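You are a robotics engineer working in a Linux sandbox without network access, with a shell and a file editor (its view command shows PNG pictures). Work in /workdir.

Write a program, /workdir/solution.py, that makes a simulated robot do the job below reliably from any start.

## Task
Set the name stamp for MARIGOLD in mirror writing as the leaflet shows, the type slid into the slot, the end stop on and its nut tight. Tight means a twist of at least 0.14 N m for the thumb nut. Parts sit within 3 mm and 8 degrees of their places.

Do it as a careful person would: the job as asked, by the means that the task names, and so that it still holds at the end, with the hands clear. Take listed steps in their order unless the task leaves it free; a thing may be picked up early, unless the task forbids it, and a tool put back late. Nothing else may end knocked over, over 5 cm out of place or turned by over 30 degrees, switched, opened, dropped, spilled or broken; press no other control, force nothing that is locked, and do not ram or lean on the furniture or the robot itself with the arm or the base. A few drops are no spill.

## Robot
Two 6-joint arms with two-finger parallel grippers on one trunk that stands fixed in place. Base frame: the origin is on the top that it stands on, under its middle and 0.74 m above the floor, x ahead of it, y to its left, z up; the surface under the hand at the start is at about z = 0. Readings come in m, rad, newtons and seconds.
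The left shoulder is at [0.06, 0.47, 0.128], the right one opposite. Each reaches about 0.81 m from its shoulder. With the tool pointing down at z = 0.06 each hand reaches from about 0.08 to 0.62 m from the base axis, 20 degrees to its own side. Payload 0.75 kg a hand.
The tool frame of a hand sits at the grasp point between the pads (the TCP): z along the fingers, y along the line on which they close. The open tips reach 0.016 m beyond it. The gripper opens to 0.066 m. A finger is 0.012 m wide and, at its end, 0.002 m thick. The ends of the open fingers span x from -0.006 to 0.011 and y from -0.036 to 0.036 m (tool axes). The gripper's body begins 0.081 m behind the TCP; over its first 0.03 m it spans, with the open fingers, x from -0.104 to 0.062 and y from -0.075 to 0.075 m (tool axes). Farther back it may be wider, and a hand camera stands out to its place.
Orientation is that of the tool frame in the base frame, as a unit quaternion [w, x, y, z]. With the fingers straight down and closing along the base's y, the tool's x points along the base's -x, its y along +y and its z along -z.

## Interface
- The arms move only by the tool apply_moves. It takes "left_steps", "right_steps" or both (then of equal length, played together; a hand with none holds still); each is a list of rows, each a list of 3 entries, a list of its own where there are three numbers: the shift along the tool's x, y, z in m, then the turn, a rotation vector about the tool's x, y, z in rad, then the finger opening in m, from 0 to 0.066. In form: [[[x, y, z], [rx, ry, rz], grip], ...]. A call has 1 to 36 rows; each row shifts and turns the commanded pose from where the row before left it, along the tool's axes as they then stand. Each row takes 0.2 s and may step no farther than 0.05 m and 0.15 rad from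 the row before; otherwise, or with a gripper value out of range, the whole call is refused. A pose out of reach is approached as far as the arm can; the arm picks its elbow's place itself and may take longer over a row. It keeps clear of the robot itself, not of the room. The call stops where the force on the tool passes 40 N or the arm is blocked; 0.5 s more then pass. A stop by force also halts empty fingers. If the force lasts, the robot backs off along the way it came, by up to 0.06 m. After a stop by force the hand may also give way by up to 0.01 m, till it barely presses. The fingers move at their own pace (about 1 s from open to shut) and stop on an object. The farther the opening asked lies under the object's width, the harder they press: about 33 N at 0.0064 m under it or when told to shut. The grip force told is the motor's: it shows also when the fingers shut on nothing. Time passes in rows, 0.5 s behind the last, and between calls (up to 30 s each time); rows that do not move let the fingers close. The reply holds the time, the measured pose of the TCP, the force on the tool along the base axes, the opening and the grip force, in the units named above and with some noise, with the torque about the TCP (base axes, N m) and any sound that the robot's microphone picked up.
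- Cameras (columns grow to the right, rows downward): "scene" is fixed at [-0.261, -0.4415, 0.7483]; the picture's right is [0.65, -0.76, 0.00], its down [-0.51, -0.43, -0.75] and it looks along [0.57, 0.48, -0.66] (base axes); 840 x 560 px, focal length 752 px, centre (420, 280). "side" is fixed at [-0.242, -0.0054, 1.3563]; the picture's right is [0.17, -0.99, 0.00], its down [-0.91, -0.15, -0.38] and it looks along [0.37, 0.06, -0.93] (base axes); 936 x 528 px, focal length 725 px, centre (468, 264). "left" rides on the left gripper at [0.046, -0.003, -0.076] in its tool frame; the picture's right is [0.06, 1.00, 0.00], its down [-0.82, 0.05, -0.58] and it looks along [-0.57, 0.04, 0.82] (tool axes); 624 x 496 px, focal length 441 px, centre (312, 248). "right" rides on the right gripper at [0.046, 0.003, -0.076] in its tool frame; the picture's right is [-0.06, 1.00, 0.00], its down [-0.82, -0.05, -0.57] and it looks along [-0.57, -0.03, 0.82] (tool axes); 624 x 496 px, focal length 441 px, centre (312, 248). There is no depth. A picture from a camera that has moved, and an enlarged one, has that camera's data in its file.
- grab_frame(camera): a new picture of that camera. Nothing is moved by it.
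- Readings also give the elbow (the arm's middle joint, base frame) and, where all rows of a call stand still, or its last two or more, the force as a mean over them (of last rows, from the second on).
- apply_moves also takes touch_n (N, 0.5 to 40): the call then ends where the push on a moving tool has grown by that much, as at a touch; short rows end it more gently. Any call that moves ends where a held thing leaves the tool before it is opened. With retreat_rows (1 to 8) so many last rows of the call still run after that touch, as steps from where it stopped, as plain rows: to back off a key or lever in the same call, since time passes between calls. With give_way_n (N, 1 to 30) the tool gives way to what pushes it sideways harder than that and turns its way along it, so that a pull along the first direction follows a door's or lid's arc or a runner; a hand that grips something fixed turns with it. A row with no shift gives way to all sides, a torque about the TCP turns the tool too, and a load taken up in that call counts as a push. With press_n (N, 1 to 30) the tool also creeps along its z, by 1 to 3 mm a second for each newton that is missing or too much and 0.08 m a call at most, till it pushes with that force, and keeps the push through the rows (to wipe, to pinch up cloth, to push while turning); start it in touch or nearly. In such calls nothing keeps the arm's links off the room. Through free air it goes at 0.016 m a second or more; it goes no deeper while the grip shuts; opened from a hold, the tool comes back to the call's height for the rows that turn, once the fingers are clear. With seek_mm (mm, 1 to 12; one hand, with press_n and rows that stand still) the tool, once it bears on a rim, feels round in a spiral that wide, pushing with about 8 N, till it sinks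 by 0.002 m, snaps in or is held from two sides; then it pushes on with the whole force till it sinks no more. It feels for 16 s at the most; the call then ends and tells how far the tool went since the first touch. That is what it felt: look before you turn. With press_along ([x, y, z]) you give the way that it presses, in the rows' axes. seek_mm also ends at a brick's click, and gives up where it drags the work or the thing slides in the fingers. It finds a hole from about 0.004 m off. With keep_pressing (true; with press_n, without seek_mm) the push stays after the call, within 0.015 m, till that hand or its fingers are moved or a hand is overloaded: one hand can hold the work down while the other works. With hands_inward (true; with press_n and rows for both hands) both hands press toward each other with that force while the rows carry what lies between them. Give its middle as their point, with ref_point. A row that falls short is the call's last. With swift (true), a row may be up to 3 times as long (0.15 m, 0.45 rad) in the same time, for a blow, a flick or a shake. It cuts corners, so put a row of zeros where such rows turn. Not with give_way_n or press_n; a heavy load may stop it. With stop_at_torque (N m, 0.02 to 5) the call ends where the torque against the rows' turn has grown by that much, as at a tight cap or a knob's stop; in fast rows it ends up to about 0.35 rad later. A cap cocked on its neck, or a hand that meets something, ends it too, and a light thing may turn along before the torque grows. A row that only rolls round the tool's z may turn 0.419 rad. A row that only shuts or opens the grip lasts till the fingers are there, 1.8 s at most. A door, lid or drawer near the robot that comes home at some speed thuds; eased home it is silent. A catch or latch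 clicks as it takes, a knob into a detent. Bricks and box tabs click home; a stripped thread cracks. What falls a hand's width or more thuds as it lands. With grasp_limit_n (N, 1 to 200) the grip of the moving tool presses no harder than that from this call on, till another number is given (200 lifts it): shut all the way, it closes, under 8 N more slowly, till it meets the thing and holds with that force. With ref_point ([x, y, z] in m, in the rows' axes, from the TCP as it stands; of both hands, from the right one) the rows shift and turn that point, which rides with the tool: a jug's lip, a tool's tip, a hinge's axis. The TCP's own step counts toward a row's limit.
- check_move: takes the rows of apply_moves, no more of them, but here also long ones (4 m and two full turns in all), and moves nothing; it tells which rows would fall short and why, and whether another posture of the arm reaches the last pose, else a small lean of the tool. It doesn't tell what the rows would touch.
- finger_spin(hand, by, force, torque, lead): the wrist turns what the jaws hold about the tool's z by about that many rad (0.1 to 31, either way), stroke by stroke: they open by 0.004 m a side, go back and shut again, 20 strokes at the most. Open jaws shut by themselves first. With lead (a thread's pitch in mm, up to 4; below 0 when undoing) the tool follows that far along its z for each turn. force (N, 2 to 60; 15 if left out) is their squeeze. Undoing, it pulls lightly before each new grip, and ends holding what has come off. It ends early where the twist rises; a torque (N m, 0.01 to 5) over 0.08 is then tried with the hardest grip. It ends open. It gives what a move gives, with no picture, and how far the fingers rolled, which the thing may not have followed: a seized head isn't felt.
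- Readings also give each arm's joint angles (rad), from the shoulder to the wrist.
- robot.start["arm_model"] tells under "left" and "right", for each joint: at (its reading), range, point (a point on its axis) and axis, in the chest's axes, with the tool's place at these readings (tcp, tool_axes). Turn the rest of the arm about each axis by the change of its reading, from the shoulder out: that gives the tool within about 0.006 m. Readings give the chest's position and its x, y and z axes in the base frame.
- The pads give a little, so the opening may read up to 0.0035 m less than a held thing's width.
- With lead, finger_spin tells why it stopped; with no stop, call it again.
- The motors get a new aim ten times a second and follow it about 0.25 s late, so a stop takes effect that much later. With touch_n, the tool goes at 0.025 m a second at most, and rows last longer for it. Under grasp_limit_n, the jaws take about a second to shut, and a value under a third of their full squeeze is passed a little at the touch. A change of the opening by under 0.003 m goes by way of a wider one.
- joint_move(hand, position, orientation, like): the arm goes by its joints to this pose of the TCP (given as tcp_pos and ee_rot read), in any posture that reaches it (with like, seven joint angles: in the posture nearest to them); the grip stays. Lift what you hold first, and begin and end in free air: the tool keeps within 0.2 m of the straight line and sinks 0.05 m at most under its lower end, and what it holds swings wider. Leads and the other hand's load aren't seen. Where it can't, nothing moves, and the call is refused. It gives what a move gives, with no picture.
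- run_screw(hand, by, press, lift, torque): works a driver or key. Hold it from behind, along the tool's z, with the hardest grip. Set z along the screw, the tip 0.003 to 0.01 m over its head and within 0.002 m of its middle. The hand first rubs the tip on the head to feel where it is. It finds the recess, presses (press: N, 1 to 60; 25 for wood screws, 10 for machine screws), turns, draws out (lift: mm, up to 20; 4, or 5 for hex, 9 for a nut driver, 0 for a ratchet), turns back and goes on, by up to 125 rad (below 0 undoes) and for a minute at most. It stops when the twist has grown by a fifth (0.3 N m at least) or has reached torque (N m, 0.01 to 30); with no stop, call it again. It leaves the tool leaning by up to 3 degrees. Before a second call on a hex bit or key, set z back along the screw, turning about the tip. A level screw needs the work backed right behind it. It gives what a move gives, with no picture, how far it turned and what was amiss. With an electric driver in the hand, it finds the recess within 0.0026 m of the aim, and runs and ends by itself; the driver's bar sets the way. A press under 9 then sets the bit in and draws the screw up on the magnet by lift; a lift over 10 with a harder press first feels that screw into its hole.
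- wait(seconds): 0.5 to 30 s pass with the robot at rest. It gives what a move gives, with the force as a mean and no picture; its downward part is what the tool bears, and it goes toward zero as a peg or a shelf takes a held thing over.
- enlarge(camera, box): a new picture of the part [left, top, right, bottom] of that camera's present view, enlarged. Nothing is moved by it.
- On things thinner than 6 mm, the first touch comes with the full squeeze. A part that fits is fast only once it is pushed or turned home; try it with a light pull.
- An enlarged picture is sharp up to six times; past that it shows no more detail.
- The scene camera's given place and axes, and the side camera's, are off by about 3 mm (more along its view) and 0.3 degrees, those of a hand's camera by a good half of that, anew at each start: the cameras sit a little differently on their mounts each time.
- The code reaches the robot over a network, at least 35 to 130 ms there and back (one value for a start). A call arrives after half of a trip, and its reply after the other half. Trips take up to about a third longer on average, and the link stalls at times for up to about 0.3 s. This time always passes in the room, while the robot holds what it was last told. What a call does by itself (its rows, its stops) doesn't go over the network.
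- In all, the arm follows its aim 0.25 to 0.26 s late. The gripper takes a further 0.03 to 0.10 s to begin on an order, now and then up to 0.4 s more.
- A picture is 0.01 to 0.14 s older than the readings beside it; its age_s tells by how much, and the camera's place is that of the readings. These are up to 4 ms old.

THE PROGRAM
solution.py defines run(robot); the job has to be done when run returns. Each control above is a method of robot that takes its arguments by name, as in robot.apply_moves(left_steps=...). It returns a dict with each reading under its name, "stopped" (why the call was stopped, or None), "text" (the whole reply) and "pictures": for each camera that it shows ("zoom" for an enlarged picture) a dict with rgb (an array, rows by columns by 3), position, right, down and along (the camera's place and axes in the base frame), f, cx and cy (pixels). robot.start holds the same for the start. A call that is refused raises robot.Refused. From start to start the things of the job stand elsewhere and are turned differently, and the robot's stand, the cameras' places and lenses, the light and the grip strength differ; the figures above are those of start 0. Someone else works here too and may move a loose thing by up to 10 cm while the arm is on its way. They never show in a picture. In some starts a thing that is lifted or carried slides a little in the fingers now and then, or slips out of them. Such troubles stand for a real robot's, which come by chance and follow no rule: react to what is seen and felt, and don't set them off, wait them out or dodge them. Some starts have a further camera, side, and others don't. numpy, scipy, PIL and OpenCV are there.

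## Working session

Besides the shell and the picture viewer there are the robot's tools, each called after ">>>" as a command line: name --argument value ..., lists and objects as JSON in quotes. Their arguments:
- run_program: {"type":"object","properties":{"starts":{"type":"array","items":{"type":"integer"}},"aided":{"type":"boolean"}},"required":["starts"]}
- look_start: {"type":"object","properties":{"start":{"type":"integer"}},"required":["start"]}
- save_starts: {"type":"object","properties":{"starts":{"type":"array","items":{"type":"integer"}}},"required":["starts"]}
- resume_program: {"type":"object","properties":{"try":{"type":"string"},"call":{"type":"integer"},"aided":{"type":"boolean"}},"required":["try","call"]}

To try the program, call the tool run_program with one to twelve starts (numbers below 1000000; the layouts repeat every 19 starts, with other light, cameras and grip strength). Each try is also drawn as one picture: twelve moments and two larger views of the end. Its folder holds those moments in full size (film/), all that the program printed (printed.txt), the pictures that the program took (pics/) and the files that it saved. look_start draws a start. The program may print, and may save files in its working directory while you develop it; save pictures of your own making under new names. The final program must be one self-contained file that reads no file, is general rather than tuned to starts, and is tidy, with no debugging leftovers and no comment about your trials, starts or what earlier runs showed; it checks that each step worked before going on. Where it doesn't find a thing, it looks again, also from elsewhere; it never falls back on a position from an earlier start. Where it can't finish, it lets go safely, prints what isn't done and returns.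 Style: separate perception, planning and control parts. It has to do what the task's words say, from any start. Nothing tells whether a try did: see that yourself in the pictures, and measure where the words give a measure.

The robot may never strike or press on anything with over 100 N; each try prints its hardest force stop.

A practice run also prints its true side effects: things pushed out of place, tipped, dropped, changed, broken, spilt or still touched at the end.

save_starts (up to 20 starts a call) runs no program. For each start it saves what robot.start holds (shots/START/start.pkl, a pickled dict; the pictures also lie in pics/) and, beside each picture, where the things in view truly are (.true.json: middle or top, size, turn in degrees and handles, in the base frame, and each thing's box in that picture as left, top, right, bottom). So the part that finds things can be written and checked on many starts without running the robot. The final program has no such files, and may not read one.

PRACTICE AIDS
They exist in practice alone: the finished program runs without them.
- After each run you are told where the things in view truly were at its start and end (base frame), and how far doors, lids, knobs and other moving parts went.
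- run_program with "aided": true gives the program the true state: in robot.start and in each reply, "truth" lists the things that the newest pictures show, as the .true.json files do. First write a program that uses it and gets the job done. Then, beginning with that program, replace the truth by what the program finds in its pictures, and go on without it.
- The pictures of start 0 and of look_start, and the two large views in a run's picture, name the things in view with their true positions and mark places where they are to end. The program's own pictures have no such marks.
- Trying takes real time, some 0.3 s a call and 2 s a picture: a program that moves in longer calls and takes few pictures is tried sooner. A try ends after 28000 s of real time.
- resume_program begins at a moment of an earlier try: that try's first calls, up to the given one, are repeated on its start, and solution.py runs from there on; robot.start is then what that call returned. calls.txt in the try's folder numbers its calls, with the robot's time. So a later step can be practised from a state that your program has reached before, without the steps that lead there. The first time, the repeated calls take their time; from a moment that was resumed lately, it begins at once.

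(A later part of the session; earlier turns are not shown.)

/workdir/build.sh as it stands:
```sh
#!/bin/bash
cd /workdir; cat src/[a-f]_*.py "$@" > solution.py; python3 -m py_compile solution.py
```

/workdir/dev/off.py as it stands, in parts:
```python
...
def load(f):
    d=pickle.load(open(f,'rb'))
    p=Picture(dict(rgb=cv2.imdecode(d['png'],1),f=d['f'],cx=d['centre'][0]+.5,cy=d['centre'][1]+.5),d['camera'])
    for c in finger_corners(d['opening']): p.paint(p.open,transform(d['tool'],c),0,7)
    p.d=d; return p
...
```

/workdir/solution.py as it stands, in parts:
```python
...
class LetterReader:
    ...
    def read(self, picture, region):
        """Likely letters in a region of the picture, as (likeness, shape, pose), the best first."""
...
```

>>> resume_program --try "runs/040_start162" --call 521 --aided true

```text
start 162: the program ran to its end; ended at 882 s after 79 calls; force stops 0; side effects: none; picture: runs/049_start162/film.png
truly, at the start (base frame, m): blank spacer middle [0.195, -0.031, 0.011], turned 48.0 degrees; letter d type middle [0.267, 0.147, 0.013], turned -37.0 degrees; letter l type middle [0.235, 0.298, 0.013], turned 157.0 degrees; letter o type middle [0.168, -0.221, 0.013], turned 127.0 degrees; letter g type middle [0.217, 0.16, 0.013], turned 72.0 degrees; letter i type middle [0.267, -0.125, 0.013], turned -72.0 degrees; letter r type middle [0.314, 0.241, 0.013], turned -166.0 degrees; letter a type middle [0.367, -0.187, 0.013], turned -102.0 degrees; letter m type middle [0.191, 0.285, 0.013], turned -107.0 degrees; blank spacer middle [0.158, -0.08, 0.011], turned 101.0 degrees; end stop middle [0.133, -0.331, 0.01], turned -121.0 degrees; thumb nut middle [0.41, -0.085, 0.007], turned 122.0 degrees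; type holder middle [0.335, 0.02, 0.021], turned -90.0 degrees; letter e type middle [0.39, 0.28, 0.013], turned -87.0 degrees; letter n type middle [0.39, -0.24, 0.013], turned -94.0 degrees; pattern card middle [0.552, -0.148, 0.076], turned -86.0 degrees
truly, at the end (base frame, m): blank spacer middle [0.335, 0.124, 0.031], turned 90.0 degrees; letter d type middle [0.335, 0.11, 0.033], turned -90.0 degrees; letter l type middle [0.335, 0.094, 0.033], turned -90.0 degrees; letter o type middle [0.335, 0.078, 0.033], turned -90.0 degrees; letter g type middle [0.334, 0.06, 0.033], turned -90.0 degrees; letter i type middle [0.334, 0.045, 0.033], turned 90.0 degrees; letter r type middle [0.334, 0.032, 0.033], turned -90.0 degrees; letter a type middle [0.335, 0.015, 0.033], turned -90.0 degrees; letter m type middle [0.334, -0.005, 0.033], turned -90.0 degrees; blank spacer middle [0.335, -0.022, 0.031], turned 90.0 degrees; end stop middle [0.335, -0.063, 0.03], turned -90.0 degrees; thumb nut middle [0.335, -0.083, 0.032], turned -56.0 degrees; type holder middle [0.335, 0.02, 0.021], turned -90.0 degrees; letter n type middle [0.39, -0.24, 0.013], turned -94.0 degrees; pattern card middle [0.552, -0.148, 0.076], turned -86.0 degrees; letter e type middle [0.39, 0.28, 0.013], turned -87.0 degrees
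end -56.0 opening 0.0184 33.2
back 0:-0.20 1:-0.17 1:-0.07 1:-0.05 1:-0.15 2:-0.15 5:-0.20 8:-0.10 11:-0.09 14:-0.03 17:-0.07 20:-0.04 23:-0.04 26:-0.02 29:-0.02 32:-0.04
on 31:0.02 29:0.06 28:0.06 26:0.05 24:0.03 22:0.08 21:0.09 19:0.05 17:0.08 16:0.07 14:0.10 12:0.12 11:0.13 9:0.12 7:0.14 6:0.16 4:0.19 3:0.21 2:0.17 1:0.24 0:0.25
```

>>> resume_program --try "runs/040_start163" --call 516 --aided true

```text
start 163: the program ran to its end; ended at 857 s after 75 calls; force stops 0; side effects: none; picture: runs/050_start163/film.png
truly, at the start (base frame, m): blank spacer middle [0.157, 0.174, 0.011], turned 128.0 degrees; letter d type middle [0.154, 0.014, 0.013], turned 92.0 degrees; letter l type middle [0.081, 0.167, 0.013], turned 106.0 degrees; letter o type middle [0.091, -0.036, 0.013], turned -54.0 degrees; letter g type middle [0.154, 0.057, 0.013], turned 73.0 degrees; letter i type middle [0.352, -0.111, 0.013], turned -132.0 degrees; letter r type middle [0.227, 0.318, 0.013], turned -61.0 degrees; letter a type middle [0.21, -0.202, 0.013], turned 93.0 degrees; letter m type middle [0.208, 0.263, 0.013], turned -168.0 degrees; blank spacer middle [0.165, -0.078, 0.011], turned 113.0 degrees; end stop middle [0.369, 0.032, 0.01], turned -69.0 degrees; thumb nut middle [0.213, 0.092, 0.007], turned -160.0 degrees; pattern card middle [0.504, -0.5, 0.076], turned -90.0 degrees; knurled nut middle [0.38, -0.47, 0.005], turned -90.0 degrees; knurled nut middle [0.38, -0.4, 0.005], turned -90.0 degrees; letter e type middle [0.34, 0.33, 0.013], turned -87.0 degrees
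truly, at the end (base frame, m): blank spacer middle [0.284, 0.174, 0.031], turned -90.0 degrees; letter d type middle [0.284, 0.16, 0.033], turned -90.0 degrees; letter l type middle [0.284, 0.144, 0.033], turned -90.0 degrees; letter o type middle [0.285, 0.128, 0.033], turned 90.0 degrees; letter g type middle [0.284, 0.11, 0.033], turned -90.0 degrees; letter i type middle [0.285, 0.095, 0.033], turned -90.0 degrees; letter r type middle [0.284, 0.082, 0.033], turned -90.0 degrees; letter a type middle [0.285, 0.065, 0.033], turned -90.0 degrees; letter m type middle [0.284, 0.045, 0.033], turned -90.0 degrees; blank spacer middle [0.284, 0.029, 0.031], turned -90.0 degrees; end stop middle [0.285, -0.012, 0.03], turned -90.0 degrees; thumb nut middle [0.285, -0.033, 0.032], turned -80.0 degrees; type holder middle [0.285, 0.07, 0.021], turned -90.0 degrees; letter n type middle [0.34, -0.19, 0.013], turned -94.0 degrees; pattern card middle [0.497, -0.073, 0.076], turned -96.0 degrees; knurled nut middle [0.38, -0.4, 0.005], turned -90.0 degrees
end -80.0 opening 0.0186 31.1
back 0:-0.14 1:-0.28 4:-0.20 7:-0.16 11:-0.08 13:-0.13 16:-0.08 19:-0.04 22:-0.06 25:-0.00 28:-0.03 31:0.00
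on 30:-0.01 29:0.03 27:0.01 26:0.05 24:0.05 22:0.09 20:0.07 19:0.08 17:0.08 16:0.04 15:0.09 13:0.04 12:0.07 11:0.12 9:0.11 8:0.14 7:0.18 6:0.18 4:0.18 3:0.21 2:0.22 1:0.23 0:0.28
```

```bash
cd /workdir; ./build.sh; cmp solution.py tmp/final_2.py && echo restored
```

```text
restored
```

```bash
cd /workdir; cat > tmp/epi.py <<'E'
import glob, json, os, cv2, numpy as np
rows = []
for s in range(154, 164):
    d = f'runs/040_start{s}'
    fs = sorted(glob.glob(d + '/pics/*_left.png') + glob.glob(d + '/pics/*_right.png'))
    z = np.array([json.load(open(f[:-3] + 'json'))['position'][2] for f in fs])
    first = next(i for i in range(8, len(z)) if z[i] < .135 and z[i + 1] < .135)
    high = z > .215; eps = []; i = first - 4
    while i < len(z):
        if high[i] and i > first - 2:
            j = i
            while j + 1 < len(z) and high[j + 1:j + 5].any(): j += 1
            if j > i: eps.append((i, j))
            i = j
        i += 1
    print(s, len(fs), 'first', first, [(os.path.basename(fs[i])[:3], j - i + 1) for i, j in eps])
    for i, j in eps:
        idx = [i - 3, i - 2, i - 1, i, i + 1] + [min(k, len(fs) - 1) for k in range(j + 1, j + 6)]
        t = []
        for k in idx:
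            im = cv2.resize(cv2.imread(fs[k]), (190, 151), interpolation=cv2.INTER_AREA); cv2.putText(im, f"{s} {os.path.basename(fs[k])[:5]}", (2, 147), 0, .45, (0, 255, 255)); t.append(im)
        rows.append(np.hstack(t))
cv2.imwrite('tmp/a.png', np.vstack(rows))
E
python3 tmp/epi.py
```

```text
154 165 first 34 []
155 188 first 43 []
156 184 first 35 [('297', 7), ('583', 4)]
157 153 first 33 []
158 154 first 32 []
159 150 first 34 []
160 168 first 35 []
161 192 first 35 [('272', 6), ('583', 4)]
162 156 first 34 []
163 150 first 33 []
```

View /workdir/tmp/a.png

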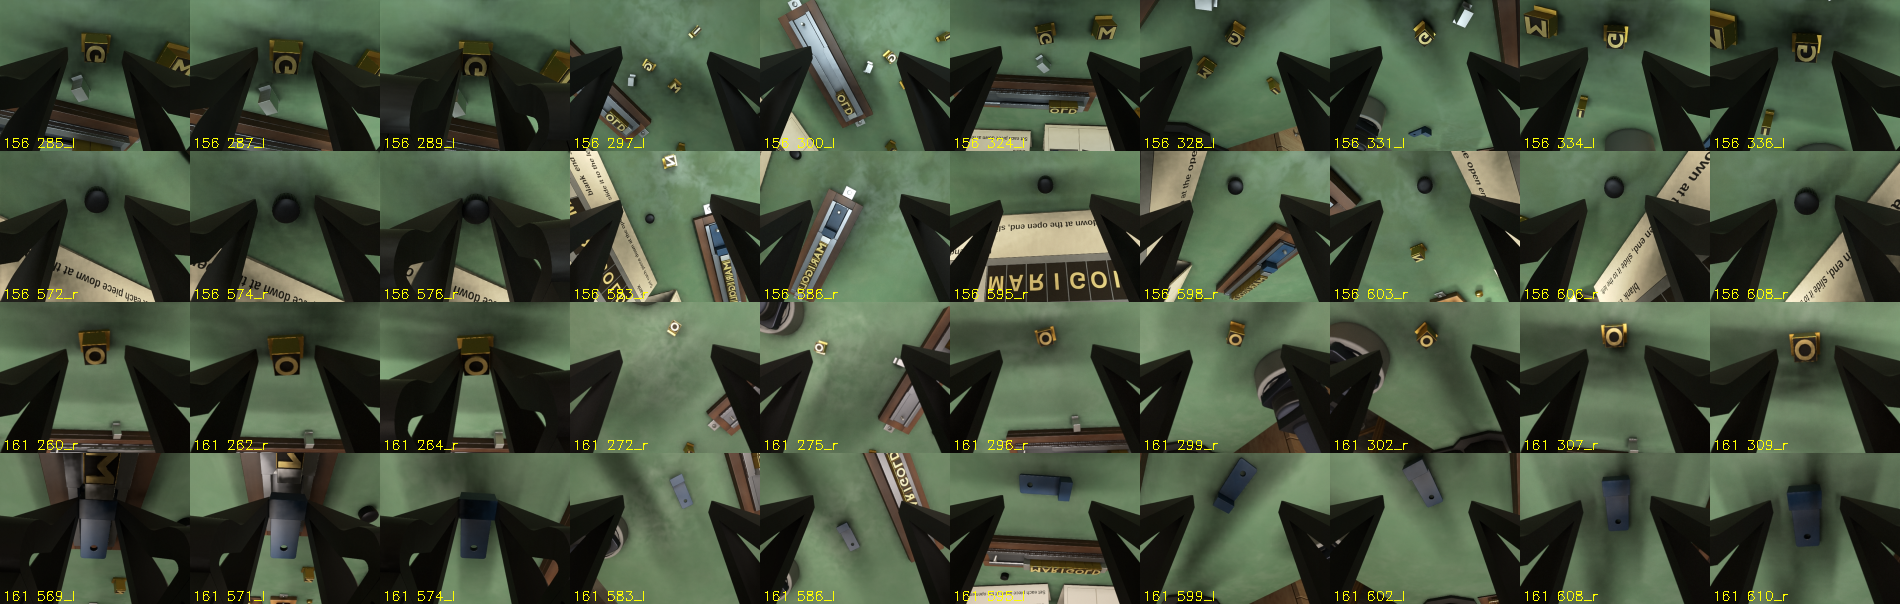

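```bash
cd /workdir && cmp solution.py tmp/final_2.py && echo same && python3 -c "import ast;ast.parse(open('solution.py').read());print('parses')" && wc -l solution.py && grep -nE "open\(|pickle|truth|\.true|imwrite|\.save\(" solution.py; ls -t | head
```

```text
same
parses
2029 solution.py
tmp
__pycache__
solution.py
runs
src
log.txt
dev
build.sh
shots
pics
```

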